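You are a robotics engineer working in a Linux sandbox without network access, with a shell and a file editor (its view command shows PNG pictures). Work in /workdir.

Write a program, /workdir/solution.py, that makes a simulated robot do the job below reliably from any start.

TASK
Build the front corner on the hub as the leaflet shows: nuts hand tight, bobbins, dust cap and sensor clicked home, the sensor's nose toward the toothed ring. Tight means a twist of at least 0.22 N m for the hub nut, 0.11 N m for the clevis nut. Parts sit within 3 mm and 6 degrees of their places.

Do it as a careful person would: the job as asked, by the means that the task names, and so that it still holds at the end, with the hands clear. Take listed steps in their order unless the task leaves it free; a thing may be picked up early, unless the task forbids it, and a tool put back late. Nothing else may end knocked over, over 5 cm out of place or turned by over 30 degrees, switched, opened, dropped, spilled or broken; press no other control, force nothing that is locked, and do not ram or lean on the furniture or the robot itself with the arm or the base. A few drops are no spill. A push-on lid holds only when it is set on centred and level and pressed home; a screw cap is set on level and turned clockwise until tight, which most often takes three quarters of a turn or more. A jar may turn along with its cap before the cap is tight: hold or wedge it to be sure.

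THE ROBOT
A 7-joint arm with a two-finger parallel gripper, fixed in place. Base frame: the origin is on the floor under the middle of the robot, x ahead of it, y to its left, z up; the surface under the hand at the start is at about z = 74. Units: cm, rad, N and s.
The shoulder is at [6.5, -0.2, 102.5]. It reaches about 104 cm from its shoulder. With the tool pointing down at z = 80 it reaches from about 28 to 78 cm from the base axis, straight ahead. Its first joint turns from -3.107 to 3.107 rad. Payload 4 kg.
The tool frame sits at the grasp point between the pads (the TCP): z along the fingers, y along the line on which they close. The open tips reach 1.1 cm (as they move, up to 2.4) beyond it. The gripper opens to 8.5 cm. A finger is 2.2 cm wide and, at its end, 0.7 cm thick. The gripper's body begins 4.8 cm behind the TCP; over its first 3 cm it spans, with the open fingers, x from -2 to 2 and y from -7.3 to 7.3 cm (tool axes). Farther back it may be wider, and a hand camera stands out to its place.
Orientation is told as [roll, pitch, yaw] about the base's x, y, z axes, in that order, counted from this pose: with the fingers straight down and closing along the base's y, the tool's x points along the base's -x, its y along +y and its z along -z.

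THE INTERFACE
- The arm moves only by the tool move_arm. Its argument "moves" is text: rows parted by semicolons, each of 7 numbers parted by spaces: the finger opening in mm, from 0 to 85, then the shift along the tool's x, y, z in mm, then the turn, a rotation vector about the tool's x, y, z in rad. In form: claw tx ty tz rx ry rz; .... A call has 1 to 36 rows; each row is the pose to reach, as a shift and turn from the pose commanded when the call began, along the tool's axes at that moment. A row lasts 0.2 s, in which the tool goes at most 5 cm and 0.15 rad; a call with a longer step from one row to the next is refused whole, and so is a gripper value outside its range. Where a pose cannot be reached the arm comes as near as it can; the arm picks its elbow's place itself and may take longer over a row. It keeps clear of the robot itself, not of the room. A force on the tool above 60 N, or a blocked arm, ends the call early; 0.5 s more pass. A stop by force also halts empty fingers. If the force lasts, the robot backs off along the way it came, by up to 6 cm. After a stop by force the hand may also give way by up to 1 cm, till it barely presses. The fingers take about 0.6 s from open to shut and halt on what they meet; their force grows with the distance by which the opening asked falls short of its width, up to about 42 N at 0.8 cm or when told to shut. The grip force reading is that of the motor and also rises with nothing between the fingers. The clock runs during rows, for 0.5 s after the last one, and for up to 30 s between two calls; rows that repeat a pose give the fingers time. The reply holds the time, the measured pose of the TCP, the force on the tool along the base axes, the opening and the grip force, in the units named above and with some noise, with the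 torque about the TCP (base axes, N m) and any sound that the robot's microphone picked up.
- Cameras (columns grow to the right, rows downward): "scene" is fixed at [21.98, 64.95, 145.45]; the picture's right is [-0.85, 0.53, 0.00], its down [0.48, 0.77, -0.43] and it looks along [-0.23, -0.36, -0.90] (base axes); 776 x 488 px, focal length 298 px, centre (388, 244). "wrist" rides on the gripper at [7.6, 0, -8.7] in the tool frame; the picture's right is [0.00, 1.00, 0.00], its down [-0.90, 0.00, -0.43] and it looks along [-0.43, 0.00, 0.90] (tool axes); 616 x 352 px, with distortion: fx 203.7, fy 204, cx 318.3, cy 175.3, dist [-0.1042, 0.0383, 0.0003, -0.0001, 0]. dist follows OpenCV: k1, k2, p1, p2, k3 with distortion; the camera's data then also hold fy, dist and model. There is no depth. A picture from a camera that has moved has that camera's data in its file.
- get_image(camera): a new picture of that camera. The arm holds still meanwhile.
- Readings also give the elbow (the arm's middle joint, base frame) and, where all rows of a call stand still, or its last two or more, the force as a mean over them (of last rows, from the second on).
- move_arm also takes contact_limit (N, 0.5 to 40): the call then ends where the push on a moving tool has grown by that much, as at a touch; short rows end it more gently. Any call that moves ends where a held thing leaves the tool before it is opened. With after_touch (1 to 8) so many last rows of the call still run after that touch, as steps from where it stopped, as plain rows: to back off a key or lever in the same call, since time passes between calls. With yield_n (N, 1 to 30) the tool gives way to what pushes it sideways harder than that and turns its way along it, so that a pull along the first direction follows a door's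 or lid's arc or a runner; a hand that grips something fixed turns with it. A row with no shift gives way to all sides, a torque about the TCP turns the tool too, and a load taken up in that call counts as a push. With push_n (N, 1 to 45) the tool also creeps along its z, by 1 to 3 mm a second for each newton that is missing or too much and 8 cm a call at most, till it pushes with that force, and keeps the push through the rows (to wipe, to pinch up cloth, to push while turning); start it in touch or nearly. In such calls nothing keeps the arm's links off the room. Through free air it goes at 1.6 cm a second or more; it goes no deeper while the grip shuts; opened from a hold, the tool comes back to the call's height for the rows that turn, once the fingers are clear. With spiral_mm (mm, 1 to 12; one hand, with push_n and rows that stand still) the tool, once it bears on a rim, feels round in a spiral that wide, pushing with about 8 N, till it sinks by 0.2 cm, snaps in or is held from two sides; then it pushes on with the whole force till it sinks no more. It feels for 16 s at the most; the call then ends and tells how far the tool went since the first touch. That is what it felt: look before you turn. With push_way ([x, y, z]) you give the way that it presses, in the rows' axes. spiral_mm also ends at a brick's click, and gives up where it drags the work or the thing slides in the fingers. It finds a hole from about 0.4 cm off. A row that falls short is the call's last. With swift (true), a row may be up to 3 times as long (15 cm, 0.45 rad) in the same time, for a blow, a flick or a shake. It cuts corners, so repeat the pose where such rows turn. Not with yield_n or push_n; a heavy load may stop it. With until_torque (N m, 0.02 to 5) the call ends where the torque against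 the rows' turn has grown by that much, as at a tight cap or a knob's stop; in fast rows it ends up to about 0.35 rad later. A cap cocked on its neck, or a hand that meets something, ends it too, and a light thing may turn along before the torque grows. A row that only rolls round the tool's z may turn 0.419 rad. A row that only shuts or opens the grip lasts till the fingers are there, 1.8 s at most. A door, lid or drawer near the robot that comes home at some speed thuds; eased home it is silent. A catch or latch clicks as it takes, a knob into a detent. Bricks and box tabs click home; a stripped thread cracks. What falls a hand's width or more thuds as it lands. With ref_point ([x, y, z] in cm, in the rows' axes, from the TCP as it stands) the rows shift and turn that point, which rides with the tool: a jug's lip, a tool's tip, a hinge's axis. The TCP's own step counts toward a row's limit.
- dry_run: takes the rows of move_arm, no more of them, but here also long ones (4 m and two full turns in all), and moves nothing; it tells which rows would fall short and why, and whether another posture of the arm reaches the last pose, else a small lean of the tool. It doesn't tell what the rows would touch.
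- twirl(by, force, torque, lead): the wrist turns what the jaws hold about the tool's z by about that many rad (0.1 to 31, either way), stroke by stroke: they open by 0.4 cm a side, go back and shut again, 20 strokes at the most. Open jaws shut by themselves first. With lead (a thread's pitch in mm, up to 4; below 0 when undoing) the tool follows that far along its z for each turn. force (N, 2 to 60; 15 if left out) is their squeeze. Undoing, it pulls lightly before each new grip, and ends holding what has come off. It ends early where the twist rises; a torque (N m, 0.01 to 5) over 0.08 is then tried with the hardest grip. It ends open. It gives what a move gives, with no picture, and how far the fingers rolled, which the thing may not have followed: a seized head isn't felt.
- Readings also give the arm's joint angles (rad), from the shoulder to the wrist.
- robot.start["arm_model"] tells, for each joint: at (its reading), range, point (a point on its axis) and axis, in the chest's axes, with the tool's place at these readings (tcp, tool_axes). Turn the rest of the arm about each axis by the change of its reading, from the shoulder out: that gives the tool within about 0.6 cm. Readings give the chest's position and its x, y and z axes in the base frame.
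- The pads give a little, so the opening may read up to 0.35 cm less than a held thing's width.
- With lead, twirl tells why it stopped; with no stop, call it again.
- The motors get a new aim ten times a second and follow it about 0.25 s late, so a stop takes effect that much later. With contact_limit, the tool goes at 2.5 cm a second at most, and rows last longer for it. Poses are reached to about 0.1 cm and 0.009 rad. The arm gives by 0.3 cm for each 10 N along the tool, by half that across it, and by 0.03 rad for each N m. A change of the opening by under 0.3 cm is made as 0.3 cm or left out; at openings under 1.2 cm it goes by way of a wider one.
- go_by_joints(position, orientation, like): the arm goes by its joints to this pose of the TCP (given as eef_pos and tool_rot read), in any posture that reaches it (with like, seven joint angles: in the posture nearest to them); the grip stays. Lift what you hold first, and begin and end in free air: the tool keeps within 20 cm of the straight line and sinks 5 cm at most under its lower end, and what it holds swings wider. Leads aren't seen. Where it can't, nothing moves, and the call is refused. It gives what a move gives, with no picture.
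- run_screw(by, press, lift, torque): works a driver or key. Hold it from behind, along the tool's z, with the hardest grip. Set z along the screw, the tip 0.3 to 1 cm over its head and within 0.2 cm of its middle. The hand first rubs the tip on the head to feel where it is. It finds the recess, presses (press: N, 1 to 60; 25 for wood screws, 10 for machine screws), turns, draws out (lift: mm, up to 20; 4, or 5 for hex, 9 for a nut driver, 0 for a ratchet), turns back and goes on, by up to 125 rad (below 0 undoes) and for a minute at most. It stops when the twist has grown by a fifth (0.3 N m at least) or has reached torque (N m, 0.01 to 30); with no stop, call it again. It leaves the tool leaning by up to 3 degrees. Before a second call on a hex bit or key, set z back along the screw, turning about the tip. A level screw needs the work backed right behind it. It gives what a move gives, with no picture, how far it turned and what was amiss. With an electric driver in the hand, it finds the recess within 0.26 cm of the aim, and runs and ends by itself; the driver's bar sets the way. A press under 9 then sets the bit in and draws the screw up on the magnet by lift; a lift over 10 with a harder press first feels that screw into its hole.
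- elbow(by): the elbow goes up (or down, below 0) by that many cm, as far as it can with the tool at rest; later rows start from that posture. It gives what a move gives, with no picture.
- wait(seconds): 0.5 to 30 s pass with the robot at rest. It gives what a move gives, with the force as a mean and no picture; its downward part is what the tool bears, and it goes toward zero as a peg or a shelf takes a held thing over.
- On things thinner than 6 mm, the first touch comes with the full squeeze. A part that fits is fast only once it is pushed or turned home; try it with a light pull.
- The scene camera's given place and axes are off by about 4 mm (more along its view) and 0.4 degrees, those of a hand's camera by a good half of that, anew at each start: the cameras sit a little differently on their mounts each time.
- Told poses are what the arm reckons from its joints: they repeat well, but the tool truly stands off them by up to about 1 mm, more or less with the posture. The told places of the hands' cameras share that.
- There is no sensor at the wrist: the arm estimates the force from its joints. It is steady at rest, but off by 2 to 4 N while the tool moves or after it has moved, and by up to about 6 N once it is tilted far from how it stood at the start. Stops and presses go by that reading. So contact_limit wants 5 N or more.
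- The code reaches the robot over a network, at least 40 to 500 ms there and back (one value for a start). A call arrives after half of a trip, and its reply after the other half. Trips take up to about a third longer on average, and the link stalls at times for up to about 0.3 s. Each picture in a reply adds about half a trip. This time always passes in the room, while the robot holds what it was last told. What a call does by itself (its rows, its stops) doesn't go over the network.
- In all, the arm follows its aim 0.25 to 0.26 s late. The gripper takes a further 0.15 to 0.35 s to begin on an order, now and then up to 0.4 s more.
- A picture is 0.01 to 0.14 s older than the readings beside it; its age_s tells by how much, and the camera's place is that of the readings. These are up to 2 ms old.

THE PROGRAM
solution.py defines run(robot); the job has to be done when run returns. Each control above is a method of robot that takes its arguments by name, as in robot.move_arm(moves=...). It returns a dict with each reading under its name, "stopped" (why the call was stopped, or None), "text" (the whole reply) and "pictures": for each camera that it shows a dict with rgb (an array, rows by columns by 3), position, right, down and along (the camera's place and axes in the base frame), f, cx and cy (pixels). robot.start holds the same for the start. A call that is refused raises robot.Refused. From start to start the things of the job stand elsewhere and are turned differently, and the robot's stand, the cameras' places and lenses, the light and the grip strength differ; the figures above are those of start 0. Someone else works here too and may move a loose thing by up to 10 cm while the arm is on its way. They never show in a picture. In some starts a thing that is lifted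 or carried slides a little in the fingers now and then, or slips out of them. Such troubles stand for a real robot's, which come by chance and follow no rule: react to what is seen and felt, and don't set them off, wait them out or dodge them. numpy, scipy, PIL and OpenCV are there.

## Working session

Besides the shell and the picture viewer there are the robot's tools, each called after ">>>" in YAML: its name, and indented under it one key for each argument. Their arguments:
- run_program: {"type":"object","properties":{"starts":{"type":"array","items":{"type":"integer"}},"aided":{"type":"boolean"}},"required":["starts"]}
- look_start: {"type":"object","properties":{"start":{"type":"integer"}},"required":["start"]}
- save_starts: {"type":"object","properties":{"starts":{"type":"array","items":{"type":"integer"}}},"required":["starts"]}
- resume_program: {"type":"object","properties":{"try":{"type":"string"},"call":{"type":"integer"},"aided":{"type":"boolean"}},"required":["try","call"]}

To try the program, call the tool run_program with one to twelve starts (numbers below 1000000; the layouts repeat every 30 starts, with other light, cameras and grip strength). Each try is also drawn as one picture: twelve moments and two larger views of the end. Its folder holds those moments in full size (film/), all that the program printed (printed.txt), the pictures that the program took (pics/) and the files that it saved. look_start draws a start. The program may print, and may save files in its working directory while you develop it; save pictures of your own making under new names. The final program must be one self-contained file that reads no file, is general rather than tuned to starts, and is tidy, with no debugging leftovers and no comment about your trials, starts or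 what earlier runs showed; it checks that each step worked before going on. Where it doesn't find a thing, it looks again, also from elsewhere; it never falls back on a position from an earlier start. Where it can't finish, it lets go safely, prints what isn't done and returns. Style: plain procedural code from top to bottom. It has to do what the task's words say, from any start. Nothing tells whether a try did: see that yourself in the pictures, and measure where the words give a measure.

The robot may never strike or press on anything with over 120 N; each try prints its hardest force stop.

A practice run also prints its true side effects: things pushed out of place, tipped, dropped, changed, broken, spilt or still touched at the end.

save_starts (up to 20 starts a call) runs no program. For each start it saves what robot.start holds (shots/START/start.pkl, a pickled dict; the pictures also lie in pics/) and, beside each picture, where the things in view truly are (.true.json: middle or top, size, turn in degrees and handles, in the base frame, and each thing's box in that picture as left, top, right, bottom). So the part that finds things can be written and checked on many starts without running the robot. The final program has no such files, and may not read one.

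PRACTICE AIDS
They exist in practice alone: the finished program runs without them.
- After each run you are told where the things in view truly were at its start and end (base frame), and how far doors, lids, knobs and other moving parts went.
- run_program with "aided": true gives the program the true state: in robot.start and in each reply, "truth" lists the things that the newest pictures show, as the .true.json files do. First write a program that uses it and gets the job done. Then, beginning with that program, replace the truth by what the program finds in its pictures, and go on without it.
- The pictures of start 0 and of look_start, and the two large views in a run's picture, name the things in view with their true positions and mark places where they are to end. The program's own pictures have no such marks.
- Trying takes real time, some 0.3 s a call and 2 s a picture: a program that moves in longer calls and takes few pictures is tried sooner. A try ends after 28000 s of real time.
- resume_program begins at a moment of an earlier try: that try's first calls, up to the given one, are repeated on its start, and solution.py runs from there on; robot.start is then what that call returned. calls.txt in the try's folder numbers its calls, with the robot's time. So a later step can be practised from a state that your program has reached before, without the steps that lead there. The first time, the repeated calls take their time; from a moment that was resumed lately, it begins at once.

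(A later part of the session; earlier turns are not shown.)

```bash
cd /workdir && ls && wc -l src/*.py && cat build.sh && cat src/00_head.py src/40_motion.py
```

```text
G
L
P
R
build.sh
dev
log.txt
mont.py
pics
runs
shots
solution.py
src
start0
view
   83 src/00_head.py
  114 src/10_shapes.py
  109 src/20_parts.py
  114 src/30_fit.py
  236 src/40_motion.py
  101 src/50_hub.py
  149 src/60_find.py
  232 src/65_search.py
  288 src/70_pick.py
  166 src/80_place.py
  117 src/90_run.py
 1709 total
#!/bin/bash
# build.sh dev [extra files] | final
cd /workdir
if [ "$1" = final ]; then cat src/*.py | grep -v '# DEV$' > solution.py; else shift; cat src/*.py dev/devlog.py "$@" > solution.py; fi
python3 dev/lint.py; python3 -c "import solution" && date
"""Builds the front corner on the hub, step by step as the leaflet shows.

Lengths are in mm and poses are 4 x 4 matrices in the base frame. Parts are found by colour and
outline in the wrist camera's pictures, and measured by fitting their edges to those pictures.
"""
import cv2
import numpy as np
from scipy.ndimage import map_coordinates
from scipy.spatial.transform import Rotation

PI = np.pi
UP = np.array([0.0, 0.0, 1.0])


class Setback(Exception):
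    """A step did not work out."""


# ---------------------------------------------------------------- poses

def pose(p=(0, 0, 0), turn=(0, 0, 0)):
    T = np.eye(4)
    T[:3, :3] = Rotation.from_rotvec(turn).as_matrix()
    T[:3, 3] = p
    return T


def flat(x=0.0, y=0.0, z=0.0, yaw=0.0):
    return pose((x, y, z), (0, 0, yaw))


def inv(T):
    return np.linalg.inv(T)


def apply(T, points):
    return np.asarray(points, float) @ T[:3, :3].T + T[:3, 3]


def shifted(T, by):
    return pose(by) @ T


def nudged(T, twist):
    """T shifted by twist[:3] and turned about its own origin by twist[3:], along the base axes."""
    moved = pose(turn=twist[3:]) @ T
    moved[:3, 3] = T[:3, 3] + twist[:3]
    return moved


def twist_between(A, B):
    return np.r_[B[:3, 3] - A[:3, 3], Rotation.from_matrix(B[:3, :3] @ A[:3, :3].T).as_rotvec()]


def lever(A, B):
    """Takes a twist about the origin of A to the same twist about the origin of B."""
    return np.block([[np.eye(3), np.cross(np.eye(3), (A - B)[:3, 3])], [np.zeros((3, 3)), np.eye(3)]])


def yaw_of(T):
    return np.arctan2(T[1, 0], T[0, 0])


def lean_of(T):
    return np.arccos(np.clip(abs(T[2, 2]), 0, 1))


def standing(T):
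    return T[2, 2] > 0.85


def wrap(angle, period=2 * PI):
    return (angle + period / 2) % period - period / 2


def heading(angle):
    return np.array([np.cos(angle), np.sin(angle), 0.0])


def norm(v):
    return np.linalg.norm(v, axis=-1)


# ---------------------------------------------------------------- moving the arm

SHOULDER = np.array([60.0, 0.0, 1025.0])
WRIST_BEHIND_TCP = 310.0
ARM_SPAN = 727.0
CARRY = 62.0  # no loose part stands as high
GIVE = 0.55  # mm for each newton
CAMERA_ON_TOOL = pose((75.8, 0, -86.5), (0, -0.4453, 0)) @ flat(yaw=PI / 2)


def hand_at(place, yaw, tilt=0.0):
    """A tool pose with the fingers down, the camera toward yaw, and the fingers tilted that way."""
    return flat(*place, yaw) @ pose(turn=(PI, 0, 0)) @ pose(turn=(0, tilt, 0))


def bearing_of(place):
    return np.arctan2(place[1] - SHOULDER[1], place[0] - SHOULDER[0])


def wrist_turn(T):
    return wrap(yaw_of(T) - bearing_of(T[:3, 3]))


def stretch(T):
    return norm(apply(T, (0, 0, -WRIST_BEHIND_TCP)) - SHOULDER)


def reachable(T):
    return 270 < stretch(T) < ARM_SPAN and abs(wrist_turn(T)) < 2.6


def within_reach(T):
    """The pose, leant toward the robot about the TCP as far as the arm's span demands."""
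    while stretch(T) > ARM_SPAN + 2 and lean_of(T) < 1.2:
        T = nudged(T, np.r_[0, 0, 0, 0.004 * heading(bearing_of(T[:3, 3]) - PI / 2)])
    return T


def joint_effects(arm, reply):
    """The twist of the tool for a turn of each joint."""
    link, effects = pose(np.multiply(reply['chest position'], 10)), []
    for axis, point, at, angle in zip(arm['axis'], np.multiply(arm['point'], 10), arm['at'], reply['joint angles']):
        turned = link[:3, :3] @ axis
        effects.append(np.r_[np.cross(turned, np.multiply(reply['eef_pos'], 10) - apply(link, point)), turned])
        link = link @ pose(point, np.multiply(axis, angle - at)) @ pose(-point)
    return np.transpose(effects)


def note(job, reply):
    """Takes the readings of a reply."""
    turn = Rotation.from_euler('xyz', reply['tool_rot']).as_rotvec()
    job['reckoned'] = pose(np.multiply(reply['eef_pos'], 10), turn) @ pose(turn=(0, PI, 0))
    job['effects'] = joint_effects(job['arm'], reply)
    job['tool'] = job['aim'] = nudged(job['reckoned'], job['effects'] @ job['joint errors'])
    job['opening'], job['reply'] = reply['width'] * 10, reply
    job['clicked'] = job['clicked'] or 'snap' in reply['text']
    if job['held'] is not None:
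        job['last seen'] = job['tool'] @ job['held']
    log(job, reply)  # DEV
    return reply


def send(job, poses, **options):
    """One call of move_arm through these poses. job['aim'] follows the commanded pose."""
    begin = job['aim']
    rows = [np.r_[job['claw'], twist_between(pose(), inv(begin) @ T)] for T in poses]
    moves = '; '.join(' '.join(f'{value:.5f}' for value in row) for row in rows)
    reply = note(job, job['robot'].move_arm(moves=moves, **options))
    line = poses[-1][:3, 3] - begin[:3, 3]
    if 'left the tool' in reply['text'] and job['held'] is not None:
        job['held'] = None
        raise Setback(f"the {job['taken']['kind']} slipped out of the fingers")
    if reply['stopped'] and "row's line" in reply['stopped'] and norm(line) > 0.1:
        job['aim'] = shifted(begin, line * (line @ (job['tool'] - begin)[:3, 3]) / (line @ line))
    elif 'push_n' in options:
        job['aim'] = shifted(job['tool'], -GIVE * max(reply['wrist_force'][2], 0) * UP)
    elif not reply['stopped']:
        job['aim'] = poses[-1]
    return reply


def way(begin, end):
    """Closely spaced poses along a straight line; the wrist turns the way that keeps it off its stop."""
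    yaws = [bearing_of(T[:3, 3]) + wrist_turn(T) for T in (begin, end)]
    leans = [twist_between(pose(), inv(hand_at(T[:3, 3], yaw_of(T))) @ T)[3:] for T in (begin, end)]
    turn = abs(yaws[1] - yaws[0]) + norm(leans[1] - leans[0])
    count = int(max(norm(end[:3, 3] - begin[:3, 3]) / 12, turn / 0.1)) + 2
    return [hand_at(begin[:3, 3] * (1 - s) + end[:3, 3] * s, yaws[0] * (1 - s) + yaws[1] * s)
            @ pose(turn=leans[0] * (1 - s) + leans[1] * s) for s in np.linspace(0, 1, count)]


def rows_along(path, step):
    """Poses at most a step apart along a path, with a gentle start and end."""
    gaps = [twist_between(A, B) for A, B in zip(path, path[1:])]
    progress = np.cumsum([0] + [max(norm(gap[:3]) / step, norm(gap[3:]) / 0.135, 1e-6) for gap in gaps])
    count = int(progress[-1] + 0.999)
    paces = np.r_[0.3, 0.7, np.ones(count - 2), 0.7, 0.3] if count > 2 else np.ones(count)
    places = np.interp(np.cumsum(paces) * progress[-1] / max(count, 1), progress, np.arange(len(path))) - 1e-6
    return [nudged(path[int(at)], at % 1 * gaps[int(at)]) for at in places]


def drive(job, rows, goal):
    """Runs these rows through free air. The next move makes up for most of what this one misses by."""
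    rows = [within_reach(T) for T in rows + [goal] * 2]
    while rows:
        count = 1
        while count < min(36, len(rows)) and norm(twist_between(job['aim'], rows[count])[3:]) < 2.9:
            count += 1
        if send(job, rows[:count])['stopped']:
            raise Setback('the arm was stopped on its way')
        rows = rows[count:]
    scatter = np.array([0.15, 0.15, 0.15, 0.002, 0.002, 0.002])
    job['aim'] = nudged(job['tool'], np.clip(0.4 * twist_between(job['tool'], job['aim']), -scatter, scatter))


def move(job, *stations, step=45.0):
    """Straight from one pose to the next."""
    legs = zip((job['aim'],) + stations, stations)
    drive(job, [T for begin, end in legs for T in rows_along(way(begin, end), step)], stations[-1])


def take_posture(job, T):
    """To this pose with the elbow up and the wrist in the middle of its range."""
    angles = Rotation.from_matrix((T @ pose(turn=(0, PI, 0)))[:3, :3]).as_euler('xyz')
    try:
        note(job, job['robot'].go_by_joints(position=(T[:3, 3] / 10).tolist(), orientation=angles.tolist(),
                                            like=[float(bearing_of(T[:3, 3])), 0.3, 0, 1.5, 0, 1.3, 0]))
    except job['robot'].Refused:
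        move(job, T)


def hand_points(opening):
    """Points on the fingers, their links, the palm, the wrist and the camera, in the tool's frame."""
    half, tip = opening / 2, tip_reach(opening)
    bars = [(11, half, tip), (11, half + 8, tip), (11, half + 10, tip - 12), (11, half + 13, tip - 24),
            (14, half + 16, tip - 38), (14, half + 31, tip - 48), (14, half / 2 + 49, tip / 2 - 60), (14, 67, -72),
            (20, 0, -52), (20, 18, -52), (38, 0, -80), (30, 30, -80)]
    girths = [(46, -130), (46, -175), (46, -220), (65, -265), (85, -310), (65, -355)]
    bars += [radius * heading(angle) + z * UP for radius, z in girths for angle in (0, 0.55, 1.1)]
    points = [(front * x, side * y, z) for x, y, z in bars for front in (-1, 0, 1) for side in (-1, 1)]
    return np.array(points + [(x, y, -74) for x in (55, 78, 100) for y in range(-44, 45, 22)])


def loose_bodies(job):
    return [(MODELS[part['kind']], part['pose']) for part in job['loose']]


def obstacles(job):
    return job['fixtures'] + job['rests'] + loose_bodies(job)


def rise_over(things, points):
    """By how much these points must be raised to pass well over the bodies."""
    rise = 0.0
    for model, T in things:
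        if norm(points[:, :2] - T[:2, 3]).min() < 1.5 * model['reach'] + 15:
            x, y, z = apply(inv(T), points).T
            for shape, _, top, _ in model['layers']:
                rise = np.max((top + 14 - z)[shape(x, y) < 14], initial=rise)
    return rise


def waiting_pose(job):
    return hand_at(apply(job['hub'], (0, -90, 300)), yaw_of(job['hub']) + PI / 2)


def travel(job, goal):
    """Up, across as low as the things on the bench allow, and down; the hand turns well in front of the leaflet."""
    joints = job['reply']['joint angles']
    if joints[5] < 0 or (abs(joints[2]) > 1 and job['held'] is None):  # the wrist has flipped or the elbow swung out
        move(job, shifted(job['aim'], (job['bench'] + 300 - job['aim'][2, 3]) * UP))
        take_posture(job, waiting_pose(job))
    points = np.vstack([hand_points(opening) for opening in np.linspace(job['opening'], job['claw'] or job['opening'], 3)])
    things, step = obstacles(job), 42
    if job['held'] is not None:
        points = np.vstack([points, apply(job['held'], MODELS[job['taken']['kind']]['hull'])])
        step = 16 if job['taken']['kind'] == 'brake disc' else step
    ends = [shifted(T, max(job['bench'] + CARRY - apply(T, points)[:, 2].min(), 0) * UP) for T in (job['aim'], goal)]
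    if norm(twist_between(*ends)[3:]) > 0.7:
        outward = job['hub'][:3, 1]
        ends[1:1] = [hand_at(T[:3, 3] + min(75 - (T - job['hub'])[:3, 3] @ outward, 0) * outward, yaw_of(T),
                             min(np.arcsin(T[2, 0]), 0.4)) for T in ends]
    path = [T for begin, end in zip(ends, ends[1:]) for T in way(begin, end)]
    rises, index = np.array([rise_over(things, apply(T, points)) for T in path]), np.arange(len(path))
    path = [shifted(T, np.max(rises - 14 * np.maximum(abs(index - k) - 1, 0)) * UP) for k, T in enumerate(path)]
    drive(job, rows_along([job['aim'], path[0]], step / 2) + rows_along(path, step)
          + rows_along([path[-1], goal], step / 2), goal)


def settle(job, goal, point):
    """Brings a point of the tool closely over its goal, each time from above, since the arm sticks on tiny steps."""
    for _ in range(3):
        sag = (job['tool'] - job['aim'])[:3, :3] @ point[:3, 3]
        move(job, shifted(goal, 5 * UP - sag), shifted(goal, -sag), step=6)
        dbg('    miss', twist_between(goal @ point, job['tool'] @ point) * [1, 1, 1, 1e3, 1e3, 1e3])  # DEV
        if norm(((goal - job['tool']) @ point)[:2, 3]) < 0.5:
            return True
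    return False


def set_claw(job, opening):
    job['claw'] = np.clip(opening, 0, 85)
    send(job, [job['aim']] * 2)


def lower(job, depth, limit=6, along=-UP):
    """Straight on by so much, or to a touch."""
    count = int(depth / 10) + 1
    send(job, [shifted(job['aim'], depth * (row + 1) / count * along) for row in range(count)], contact_limit=limit)


def as_view(job, picture):
    told = pose(np.multiply(picture['position'], 10))
    told[:3, :3] = Rotation.from_matrix(np.c_[picture['right'], picture['down'], picture['along']]).as_matrix()
    return dict(told=told, camera=told, image=picture['rgb'].astype(np.float32), opening=job['opening'],
                effects=job['effects'], focal=np.array([picture['f'], picture.get('fy', picture['f'])]),
                centre=np.array([picture['cx'], picture['cy']]) - 0.5, dist=picture.get('dist', np.zeros(5)),
                clear=np.ones(picture['rgb'].shape[:2], np.uint8))


def mounted(job, view):
    """Gives a view of the wrist camera the place that the calibration finds for it."""
    told = shifted(view['told'], -np.median(job['camera shifts'], axis=0))
    view['tool'] = nudged(told @ inv(CAMERA_ON_TOOL), view['effects'] @ job['joint errors'])
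    view['camera'] = view['tool'] @ CAMERA_ON_TOOL @ job['mount']
    view['clear'] = clear_of_hand(view, view['opening'])
    return view


def look(job):
    view = as_view(job, job['robot'].get_image(camera='wrist')['pictures']['wrist'])
    job['camera shifts'].append((view['told'] - job['reckoned'] @ CAMERA_ON_TOOL)[:3, 3])
    keep(job, view)  # DEV
    return mounted(job, view)
```

```bash
cd /workdir && cat src/70_pick.py src/90_run.py
```

```text
# ---------------------------------------------------------------- taking a part

# The width between the pads, the height of the fingertips over the part's underside, and the
# directions, in the part's frame, in which the camera's side of the hand may point.
ANY_WAY, ON_FLATS, LENGTHWISE = range(0, 360, 15), range(30, 360, 60), (0, 180)
GRIPS = {
    'brake disc': (34.5, -4, ON_FLATS),
    'upright': (71.3, 13, [way + aside for way in LENGTHWISE for aside in (0, -15, 15, -30, 30)]),
    'bobbin': (19, 11.5, ANY_WAY),
    'shim': (66, -3, LENGTHWISE),
    'spacer': (38.7, 2, ANY_WAY),
    'hub nut': (41, 2, ON_FLATS),
    'dust cap': (32, 2, ANY_WAY),
    'clevis': (66, 2, LENGTHWISE),
    'seal ring': (50, 2.5, ANY_WAY),
    'toothed ring': (56, 2, ANY_WAY),
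    'bearing': (55, 2, ANY_WAY),
    'sensor': (15.8, 16, LENGTHWISE),
    'clevis nut': (13.8, 2, ON_FLATS),
}
DISC_BAND = 72.75
SEAL_SQUEEZED = 43.0
SHALLOW = 1.0  # where the tips cannot pass a thin part's underside, they go this low and then bear on its support
IMPOSSIBLE = 100.0


def room(things, points, under):
    """How far these points stay from the bodies, up to 12 mm. Points so far under an overhang are clear of it."""
    least = 12.0
    for model, T in things:
        if norm(points[:, :2] - T[:2, 3]).min() < 1.5 * model['reach'] + 12:
            x, y, z = apply(inv(T), points).T
            for shape, bottom, top, _ in model['layers']:
                least = np.min(shape(x, y)[(bottom - under < z) & (z < top + 0.5)], initial=least)
    return least


def awkwardness(tool, opening, things, slanting=False):
    """The cost of a pose of the hand that comes straight down, or slanting along its fingers."""
    points = np.vstack([hand_points(opening) - back * UP for back in range(0, 60 if slanting else 1, 6)])
    cramped = 12 - room(things, apply(tool, points), 3 if slanting else np.inf)
    return (wrist_turn(tool) ** 2 / 3 + 6 * lean_of(tool) + cramped ** 2 / 12
            + IMPOSSIBLE * (not reachable(tool) or cramped > 14.5))


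def seatings(job, step, held):
    """The tool poses that would put a part, held like this, on its seat."""
    repeats = KINDS[step['kind']][1] or 24
    return [job[step['base']] @ step['seat'] @ flat(yaw=2 * PI * k / repeats) @ inv(held) for k in range(repeats)]


def plan_seating(job, step, held):
    """The least awkward tool pose that seats a held part, and how awkward it is."""
    best, opening = (np.inf, None), GRIPS[step['kind']][0] + 4
    rim = MODELS[step['kind']]['points'][::8] * (1.3, 1.3, 1)
    for tool in sorted(seatings(job, step, held), key=lambda tool: abs(wrist_turn(tool))):
        if wrist_turn(tool) ** 2 / 3 < best[0]:
            cost = awkwardness(shifted(tool, (step['short'] + 5) * UP), opening, job['fixtures'])
            hover = shifted(tool, (step['entry'] + 3) * UP)
            cost += 10 * hidden(apply(hover @ held, rim), (hover @ CAMERA_ON_TOOL)[:3, 3], job['fixtures'][:1]).mean()
            cost += IMPOSSIBLE * (stretch(hover) > ARM_SPAN - 25 * (lean_of(hover) > 0.1))
            best = min(best, (cost, tool), key=lambda plan: plan[0])
    return best


def grips_on(kind, T, tips, most_tilt):
    """The tool poses that grip a standing part: upright where the arm reaches, else tilted about the closing line."""
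    width, _, ways = GRIPS[kind]
    for yaw in np.radians(ways):
        for aside in (-DISC_BAND, DISC_BAND) if kind == 'brake disc' else (0,):
            for tilt in np.arange(0, most_tilt, 0.03):
                corner = tips + 11 * np.sin(tilt) * np.sign(tips)
                tool = T @ flat(yaw=yaw) @ hand_at((5 * np.tan(tilt), aside, corner), 0, tilt) @ flat(z=-tip_reach(width))
                if reachable(tool) and (kind == 'brake disc' or stretch(tool) < ARM_SPAN - 9):
                    yield tool
                    break


def failures_at(job, tool):
    """How often a grip like this one has been tried in this step."""
    return sum(norm(twist_between(tool, tried) * (1, 1, 1, 30, 30, 30)) < 9 for tried in job['grips tried'])


def plan_grip(job, part, step):
    """The tool pose and the opening for taking a part so that it can also be seated, or None."""
    kind, things, plans = part['kind'], obstacles(job), []
    width, deep, _ = GRIPS[kind]
    heavy = kind == 'brake disc'  # it levers itself out of tilted fingers
    for tips in {deep, max(deep, SHALLOW)}:
        if standing(part['pose']) and part['pose'][2, 3] + tips > job['bench'] - 1:
            for tool in grips_on(kind, part['pose'], tips, 0.2 if heavy else 0.8):
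                cost = (norm((tool - job['tool'])[:2, 3]) / 100 + abs(wrap(yaw_of(tool) - yaw_of(job['tool']))) / 2
                        + 20 * (tips > deep) + 400 * heavy * lean_of(inv(tool) @ part['pose'])
                        + 12 * failures_at(job, tool))
                for play in (16, 8):
                    opening = min(width + play, 85)
                    plans.append((awkwardness(tool, opening, things) + cost + 16 / play, tool, opening))
    best = np.inf, None
    for cost, tool, opening in sorted(plans, key=lambda plan: plan[0]):
        if cost < min(best[0], IMPOSSIBLE * (1 + heavy)):
            cost += min(plan_seating(job, step, inv(tool) @ part['pose'])[0], IMPOSSIBLE / 2)
            best = min(best, (cost, (tool, opening)), key=lambda plan: plan[0])
    dbg('    plan', kind, round(best[0], 1), 'lean', best[1] and round(lean_of(best[1][0]), 2))  # DEV
    return best[1]


def look_closely(job, part):
    """Measures a listed part anew from the present pose."""
    view = look(job)
    found = sightings(part['kind'], view, part['pose'][:3, 3], 110, job['fixtures'] + loose_bodies(job), 0.3)
    dbg('    close', part['kind'], [(round(s, 2), twist_between(part['pose'], T).round(2)) for s, T in found[:2]])  # DEV
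    if not found or found[0][0] < 0.45:
        raise Setback(f"the {part['kind']} is not where it was seen")
    part['pose'] = min((T for score, T in found if score > 0.6 * found[0][0]), key=lambda T: norm((T - part['pose'])[:2, 3]))
    view['fits'].append((part['kind'], part['pose']))  # DEV


def close_on(job, part, tool, width, excess):
    """Shuts the fingers on a part. job['held'] is then its pose in the tool's frame."""
    job['grips tried'].append(tool)
    dbg('    miss', twist_between(tool, job['tool']) * [1, 1, 1, 1e3, 1e3, 1e3])  # DEV
    if (inv(tool) @ job['tool'])[2, 3] < -3:
        raise Setback(f"the fingers met something on their way to the {part['kind']}")
    set_claw(job, SEAL_SQUEEZED if part['kind'] == 'seal ring' and width > SEAL_SQUEEZED else 0)
    if not (job['claw'] or width) - 5 < job['opening'] < width + excess or job['reply']['grip_force'] < 0.7:
        raise Setback(f"the fingers did not close well on the {part['kind']}")
    job['held'], job['taken'] = inv(tool) @ part['pose'], part
    job['held'][[0, 2], 3] = (inv(job['tool']) @ part['pose'])[[0, 2], 3]


def take(job, part, step):
    """Grips a part the way it is to be fitted. Tells whether there is such a grip."""
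    (width, deep, _), plan = GRIPS[part['kind']], plan_grip(job, part, step)
    for _ in range(4):
        if plan:
            tool, job['claw'] = plan
            travel(job, shifted(tool, 55 * UP))
            if part['listed']:
                look_closely(job, part)
                plan = plan_grip(job, part, step)
        if not plan:
            return False
        if norm((plan[0] - tool)[:3, 3]) < 10 and abs(wrap(yaw_of(plan[0]) - yaw_of(tool))) < 0.6:
            break
    (tool, job['claw']), axis = plan, part['pose'][:3, 2]
    move(job, shifted(tool, 50 * UP), shifted(tool, 35 * axis))
    move(job, shifted(tool, 22 * axis), step=10)
    shallow = deep < 0 < apply(inv(part['pose']) @ tool, tip_reach(width) * UP)[2]
    lower(job, (job['tool'] - tool)[:3, 3] @ axis + 3 * shallow, 8, -axis)
    close_on(job, part, tool, width, 3)
    return True


def held_pose(job, kind, view):
    """How the part lies in the fingers now, or None; it may have slid or turned between the pads."""
    model, held = MODELS[kind], job['held']
    if job['claw'] == SEAL_SQUEEZED:
        shape, *rest = model['layers'][0]
        model = body(30, (lambda x, y: shape(x / 1.02, y * GRIPS[kind][0] / job['opening']), *rest))
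        held = held @ flat(yaw=np.arctan2(-held[1, 0], held[1, 1]))
    own = [dict(view, camera=inv(view['tool']) @ view['camera'])]
    roll = 0 if kind == 'sensor' else 0.2  # its nose may be out of sight
    loosely, closely = (4, 0.5, 2, 0.02, 0.15, roll), (2, 0.4, 0.3, 0.005, 0.008, roll / 2)
    turns, spins = ((0, -0.3, 0.3), (0,)) if kind in ROUND else ((0, -0.12, 0.12, -0.26, 0.26), (0, -0.15, 0.15))
    guesses = [pose((x, 0, 15), (0, turn, 0)) @ flat(z=-15) @ held @ flat(yaw=spin)
               for x in (0, -6, 6, -12, 12) for spin in spins for turn in turns]
    seen, agreement = fit(model, held, own, loosely, 2.5)
    for guess in guesses:
        if agreement < 0.88:
            seen, agreement = max((seen, agreement), fit(model, guess, own, loosely), key=lambda result: result[1])
    change = twist_between(held, seen)
    dbg('    held', kind, round(agreement, 2), change * [1, 1, 1, 1e3, 1e3, 1e3], seen[:3, 3])  # DEV
    view['fits'].append((kind, view['tool'] @ seen)); view['held'] = held  # DEV
    if agreement < 0.6 or job['opening'] < 4:
        return None
    unslid, support = fit(model, nudged(held, change * (0, 0, 0, 0, 0, 1)), own, closely, 2.5)
    dbg('      closely', round(support, 2), twist_between(held, unslid) * [1, 1, 1, 1e3, 1e3, 1e3])  # DEV
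    return unslid if support > agreement - 0.08 and norm((unslid - held)[:3, 3]) < 1.2 else seen


def let_go(job, kind):
    """Opens the fingers a little and draws them up past the part."""
    set_claw(job, max(GRIPS[kind][0], job['opening'] - 1) + (4.5 if kind == 'brake disc' else 8))
    away = (job['aim'] - job['aim'] @ job['held'])[:3, 3] * (1, 1, 0) * 0.03 * (kind == 'brake disc')
    job['held'] = None
    move(job, shifted(job['aim'], away + 5 * UP), shifted(job['aim'], away + 28 * UP), step=10)


# ---------------------------------------------------------------- setting a part to rights

def holds_on(kind, T):
    """Where a part can be held however it lies: the place, the yaw of the hand and the width between the pads."""
    height, (across, tips, ways) = MODELS[kind]['height'], GRIPS[kind]
    waist, head = apply(T, ((tips + height) / 2 + 1.5) * UP), np.arctan2(T[1, 2], T[0, 2])
    if kind not in ROUND:
        level = [side * axis for axis in T[:3, :3].T for side in (-1, 1) if abs(axis[2]) < 0.5]
        for frame in [flat(*middle_of(kind, T), np.arctan2(-x, y)) @ flat(by) for x, y, _ in level for by in (0, -18, 18)]:
            x, y, _ = apply(inv(frame) @ T, MODELS[kind]['hull']).T
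            y = y[abs(x) < max(11, abs(x).min() + 1)]
            yield apply(frame, (0, (y.min() + y.max()) / 2, 0)), yaw_of(frame), np.ptp(y)
    elif lean_of(T) < 0.55:
        yield from [(waist, yaw_of(T) + yaw, across) for yaw in np.radians(ways[::1 + len(ways) // 24])]
    else:
        yield from [(waist, head + turn, across) for turn in (0, PI)]
        yield from [(middle_of(kind, T), head + turn, height) for turn in (-PI / 2, PI / 2)]


def any_grips(kind, T):
    """Tool poses at several tilts for each of those holds, with the width between the pads."""
    for middle, yaw, width in holds_on(kind, T):
        for tilt in (-0.45, 0, 0.3, 0.6, 0.9, 1.15):
            ends = hand_at(middle, yaw, tilt) @ flat(z=6)
            spare = ends[2, 3] - 11 * abs(np.sin(tilt)) - foot_of(kind, T)
            for gap in (0.7, 3):
                yield shifted(ends, max(gap - spare, 0) * UP) @ flat(z=-tip_reach(width)), width


def righting(kind, held):
    """The tilt of the hand that best stands up a part held like this, and the quarter turns then still to go."""
    if abs(held[1, 2]) > 0.7:
        return 0.0, 1
    slant = np.arctan2(held[0, 2], -held[2, 2])
    turns = next(turns for turns in (0, -1, 1, 2) if -0.6 < wrap(slant + turns * PI / 2) < 1.35)
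    return np.clip(wrap(slant + turns * PI / 2), -0.5, 1.25), abs(turns)


def retrieve(job, part):
    """Takes a part that has fallen over or lies in a tight spot."""
    kind, things, plans = part['kind'], obstacles(job), []
    either_way_up = kind not in (*CLICKING, 'upright') and not standing(part['pose'])
    for T in [part['pose']] + either_way_up * [turned_over(part['pose'], 0, MODELS[kind]['height'])]:
        for tool, width in any_grips(kind, T):
            depth = middle_of(kind, T)[2] - apply(tool, tip_reach(width) * UP)[2]
            cost = 12 * (righting(kind, inv(tool) @ T)[1] + failures_at(job, tool) + 2 * (abs(wrist_turn(tool)) > 2)) - depth
            plans += [(awkwardness(tool, width + play, things, True) + cost + 16 / play, tool, width, play)
                      for play in (16, 8) if reachable(tool) and reachable(tool @ flat(z=-60)) and width + play <= 85]
    if not plans or kind == 'brake disc':
        raise Setback(f'the {kind} is out of reach')
    _, tool, width, play = min(plans, key=lambda plan: plan[0])
    dbg('NOTE retrieve', round(_, 1), 'tilt', round(np.arcsin(tool[2, 0]), 2), 'wrist', round(wrist_turn(tool), 2), 'width', width)  # DEV
    job['claw'] = width + play
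    rise = rise_over(things, apply(tool @ flat(z=-60), hand_points(job['claw']))) + 5
    travel(job, shifted(tool @ flat(z=-60), rise * UP))
    lower(job, rise, 8)
    lower(job, 60, 8, tool[:3, 2])
    close_on(job, part, tool, width, 8)
    move(job, shifted(tool, 3 * UP), shifted(tool @ flat(z=-60), 3 * UP), step=15)


def free_place(job, kind):
    """The tool pose that has the held part on the bare bench, well within reach and as upright as can be."""
    things, held = obstacles(job), job['held']
    tilt, turns = righting(kind, held)
    sideways = 1.4 * (held[2, 2] > -0.7 and abs(held[1, 2]) < 0.7)  # the hand tilts most freely across the arm
    height = -min(foot_of(kind, hand_at((0, 0, 0), 0, tilt) @ held),
                  apply(hand_at((0, 0, 0), 0, tilt), hand_points(job['opening']))[:, 2].min())
    places = [apply(job['hub'], (along, outward, height)) for along in range(-400, 560, 25)
              for outward in range(-170, 121, 25)]
    tools = [hand_at(at, bearing_of(at) + turn, tilt) for at in places for turn in np.arange(-1.75, 1.8, 0.35)]
    tools.sort(key=lambda T: abs(norm(T[:2, 3] - SHOULDER[:2]) - 490) / 50 + 3 * (abs(wrist_turn(T)) - sideways) ** 2
               - turns * min(norm((T - job['hub'])[:2, 3]), 300) / 30)
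    for margin in (35, 20, 8):
        for tool in tools:
            rim = apply(tool @ held, MODELS[kind]['hull'])
            if (apply(inv(job['hub']), rim)[:, 1].min() > -205 and reachable(tool) and not covered(things, rim, margin).any()
                    and room(things, apply(tool, hand_points(min(job['opening'] + 20, 85))), np.inf) > margin / 4):
                return tool
    return job['taken']['pose'] @ inv(held)


def lay_down(job, kind):
    """Puts the held part down, to be taken anew: the disc where it came from, any other on the bench."""
    back = kind == 'brake disc'
    tool = job['taken']['pose'] @ inv(job['held']) if back else free_place(job, kind)
    travel(job, shifted(tool, 45 * UP))
    held = held_pose(job, kind, look(job)) if standing(tool @ job['held']) else None
    if held is not None:
        tool, job['held'] = tool @ job['held'] @ inv(held), held
    place = tool @ job['held']
    dbg('NOTE lay', 'tilt', round(np.arcsin(tool[2, 0]), 2), 'wrist', round(wrist_turn(tool), 2), apply(inv(job['hub']), place[:3, 3]).round(), place[2, 2].round(2))  # DEV
    move(job, shifted(tool, 16 * UP), step=10)
    lower(job, 17.5)
    let_go(job, kind)
    if held is not None and lean_of(place) < 0.15:
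        place = flat(*place[:2, 3], place[2, 3] if back else job['bench'], yaw_of(place))
        job['loose'].insert(0, dict(kind=kind, pose=place, listed=True))


# ---------------------------------------------------------------- the job

def prepare(job):
    """Measures the hub and the camera, and finds the parts."""
    views = circle_hub(job)
    calibrate(job, views)
    job['fixtures'] = [(HUB, job['hub'])]
    bench_views = survey(job)
    calibrate(job, views + bench_views)
    job['fixtures'] = [(HUB, job['hub'])] + spot_leaflet(job, bench_views[3:])
    take_stock(job, bench_views, [step['kind'] for step in STEPS], 0.25)


def find_part(job, step):
    """A part for this step. One that is missing from the list comes first: it may lie in the way."""
    kind = step['kind']
    needed, listed = (sum(thing['kind'] == kind for thing in job[which]) for which in ('to do', 'loose'))
    T = search(job, step) if listed < needed else None
    if T is not None:
        return dict(kind=kind, pose=T, listed=False)
    for index, part in enumerate(job['loose']):
        if part['kind'] == kind:
            return job['loose'].pop(index)
    raise Setback(f'no {kind} is to be seen')


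def bring(job, step):
    """Gets a part onto its seat, short of a push or a turn. Returns the seat and the part's height over it."""
    kind = step['kind']
    for _ in range(5):
        part = find_part(job, step)
        job['last seen'] = part['pose']
        left = (part['pose'] - job[step['base']] @ step['seat'])[2, 3]
        seat = flat(*(part['pose'][:3, 3] - left * UP), yaw_of(part['pose']))
        if misfit(job, step, shifted(part['pose'], -np.clip(left, 0, step['short']) * (kind in THREADS) * UP)) < 1:
            hover_over(job, kind, part['pose'])
            return seat, left
        if not take(job, part, step):
            retrieve(job, part)
        elif plan_seating(job, step, job['held'])[0] < IMPOSSIBLE:
            seat = put_on(job, step)
            if kind not in THREADS:
                let_go(job, kind)
            return seat, step['short']
        lay_down(job, kind)
    raise Setback(f'the {kind} does not stay upright')


def fit_part(job, step):
    kind = step['kind']
    seat, left = bring(job, step)
    if kind in THREADS:
        screw_down(job, step, seat, left)
    if kind == 'seal ring':
        push_down(job, job['hub'] @ step['seat'])
    if kind == 'sensor':
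        hover_over(job, kind, inspect(job, step, seat))
    if kind in CLICKING:
        click_home(job, step, seat)
    seen = inspect(job, step, seat)
    if kind == 'upright':
        job['upright'] = seen = job['hub'] @ step['seat']
    job['fixtures'].append((MODELS[kind], seen))


def regroup(job):
    """After a setback: lays down a part that is still in the hand, or else draws the fingers out."""
    if job['held'] is not None and job['opening'] > 4:
        lay_down(job, job['taken']['kind'])
    else:
        job['held'] = None
        set_claw(job, job['opening'] + 8)
        move(job, job['tool'] @ flat(z=-30), step=10)


def do_step(job, step):
    job['clicked'], job['grips tried'], job['last seen'] = False, [], job['tool']
    for attempt in range(8):
        try:
            if attempt:
                regroup(job)
            return fit_part(job, step)
        except (Setback, job['robot'].Refused) as trouble:
            print(f'Setback: {trouble}.')
            dbg('SETBACK', trouble); look(job)  # DEV
            if attempt and 'to be seen' in str(trouble): break  # DEV
    raise Setback(f"the {step['kind']} could not be fitted")


def park(job):
    """Takes the open hand up and clear of the work."""
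    for attempt in range(3):
        try:
            if attempt or job['to do']:
                regroup(job)
            job['claw'] = 85
            return travel(job, waiting_pose(job))
        except (Setback, job['robot'].Refused) as trouble:
            print(f'Setback: {trouble}.')


def run(robot):
    job = {'robot': robot, 'arm': robot.start['arm_model'], 'claw': 85, 'mount': pose(), 'camera shifts': [],
           'joint errors': np.zeros(7), 'to do': list(STEPS), 'fixtures': [], 'loose': [], 'rests': [],
           'surveys': 0, 'held': None, 'clicked': False}
    try:
        note(job, robot.start)
        prepare(job)
        while job['to do']:
            if snap(job, str(len(STEPS) - len(job['to do'])) + ' ' + job['to do'][0]['kind']): break  # DEV
            do_step(job, job['to do'][0])
            job['to do'].pop(0)
    except (Setback, robot.Refused) as trouble:
        print(f'Stopped: {trouble}.')
    if job['fixtures']:
        park(job)
    print('Not fitted: ' + ', '.join(step['kind'] for step in job['to do']) if job['to do'] else 'All parts are fitted.')
```

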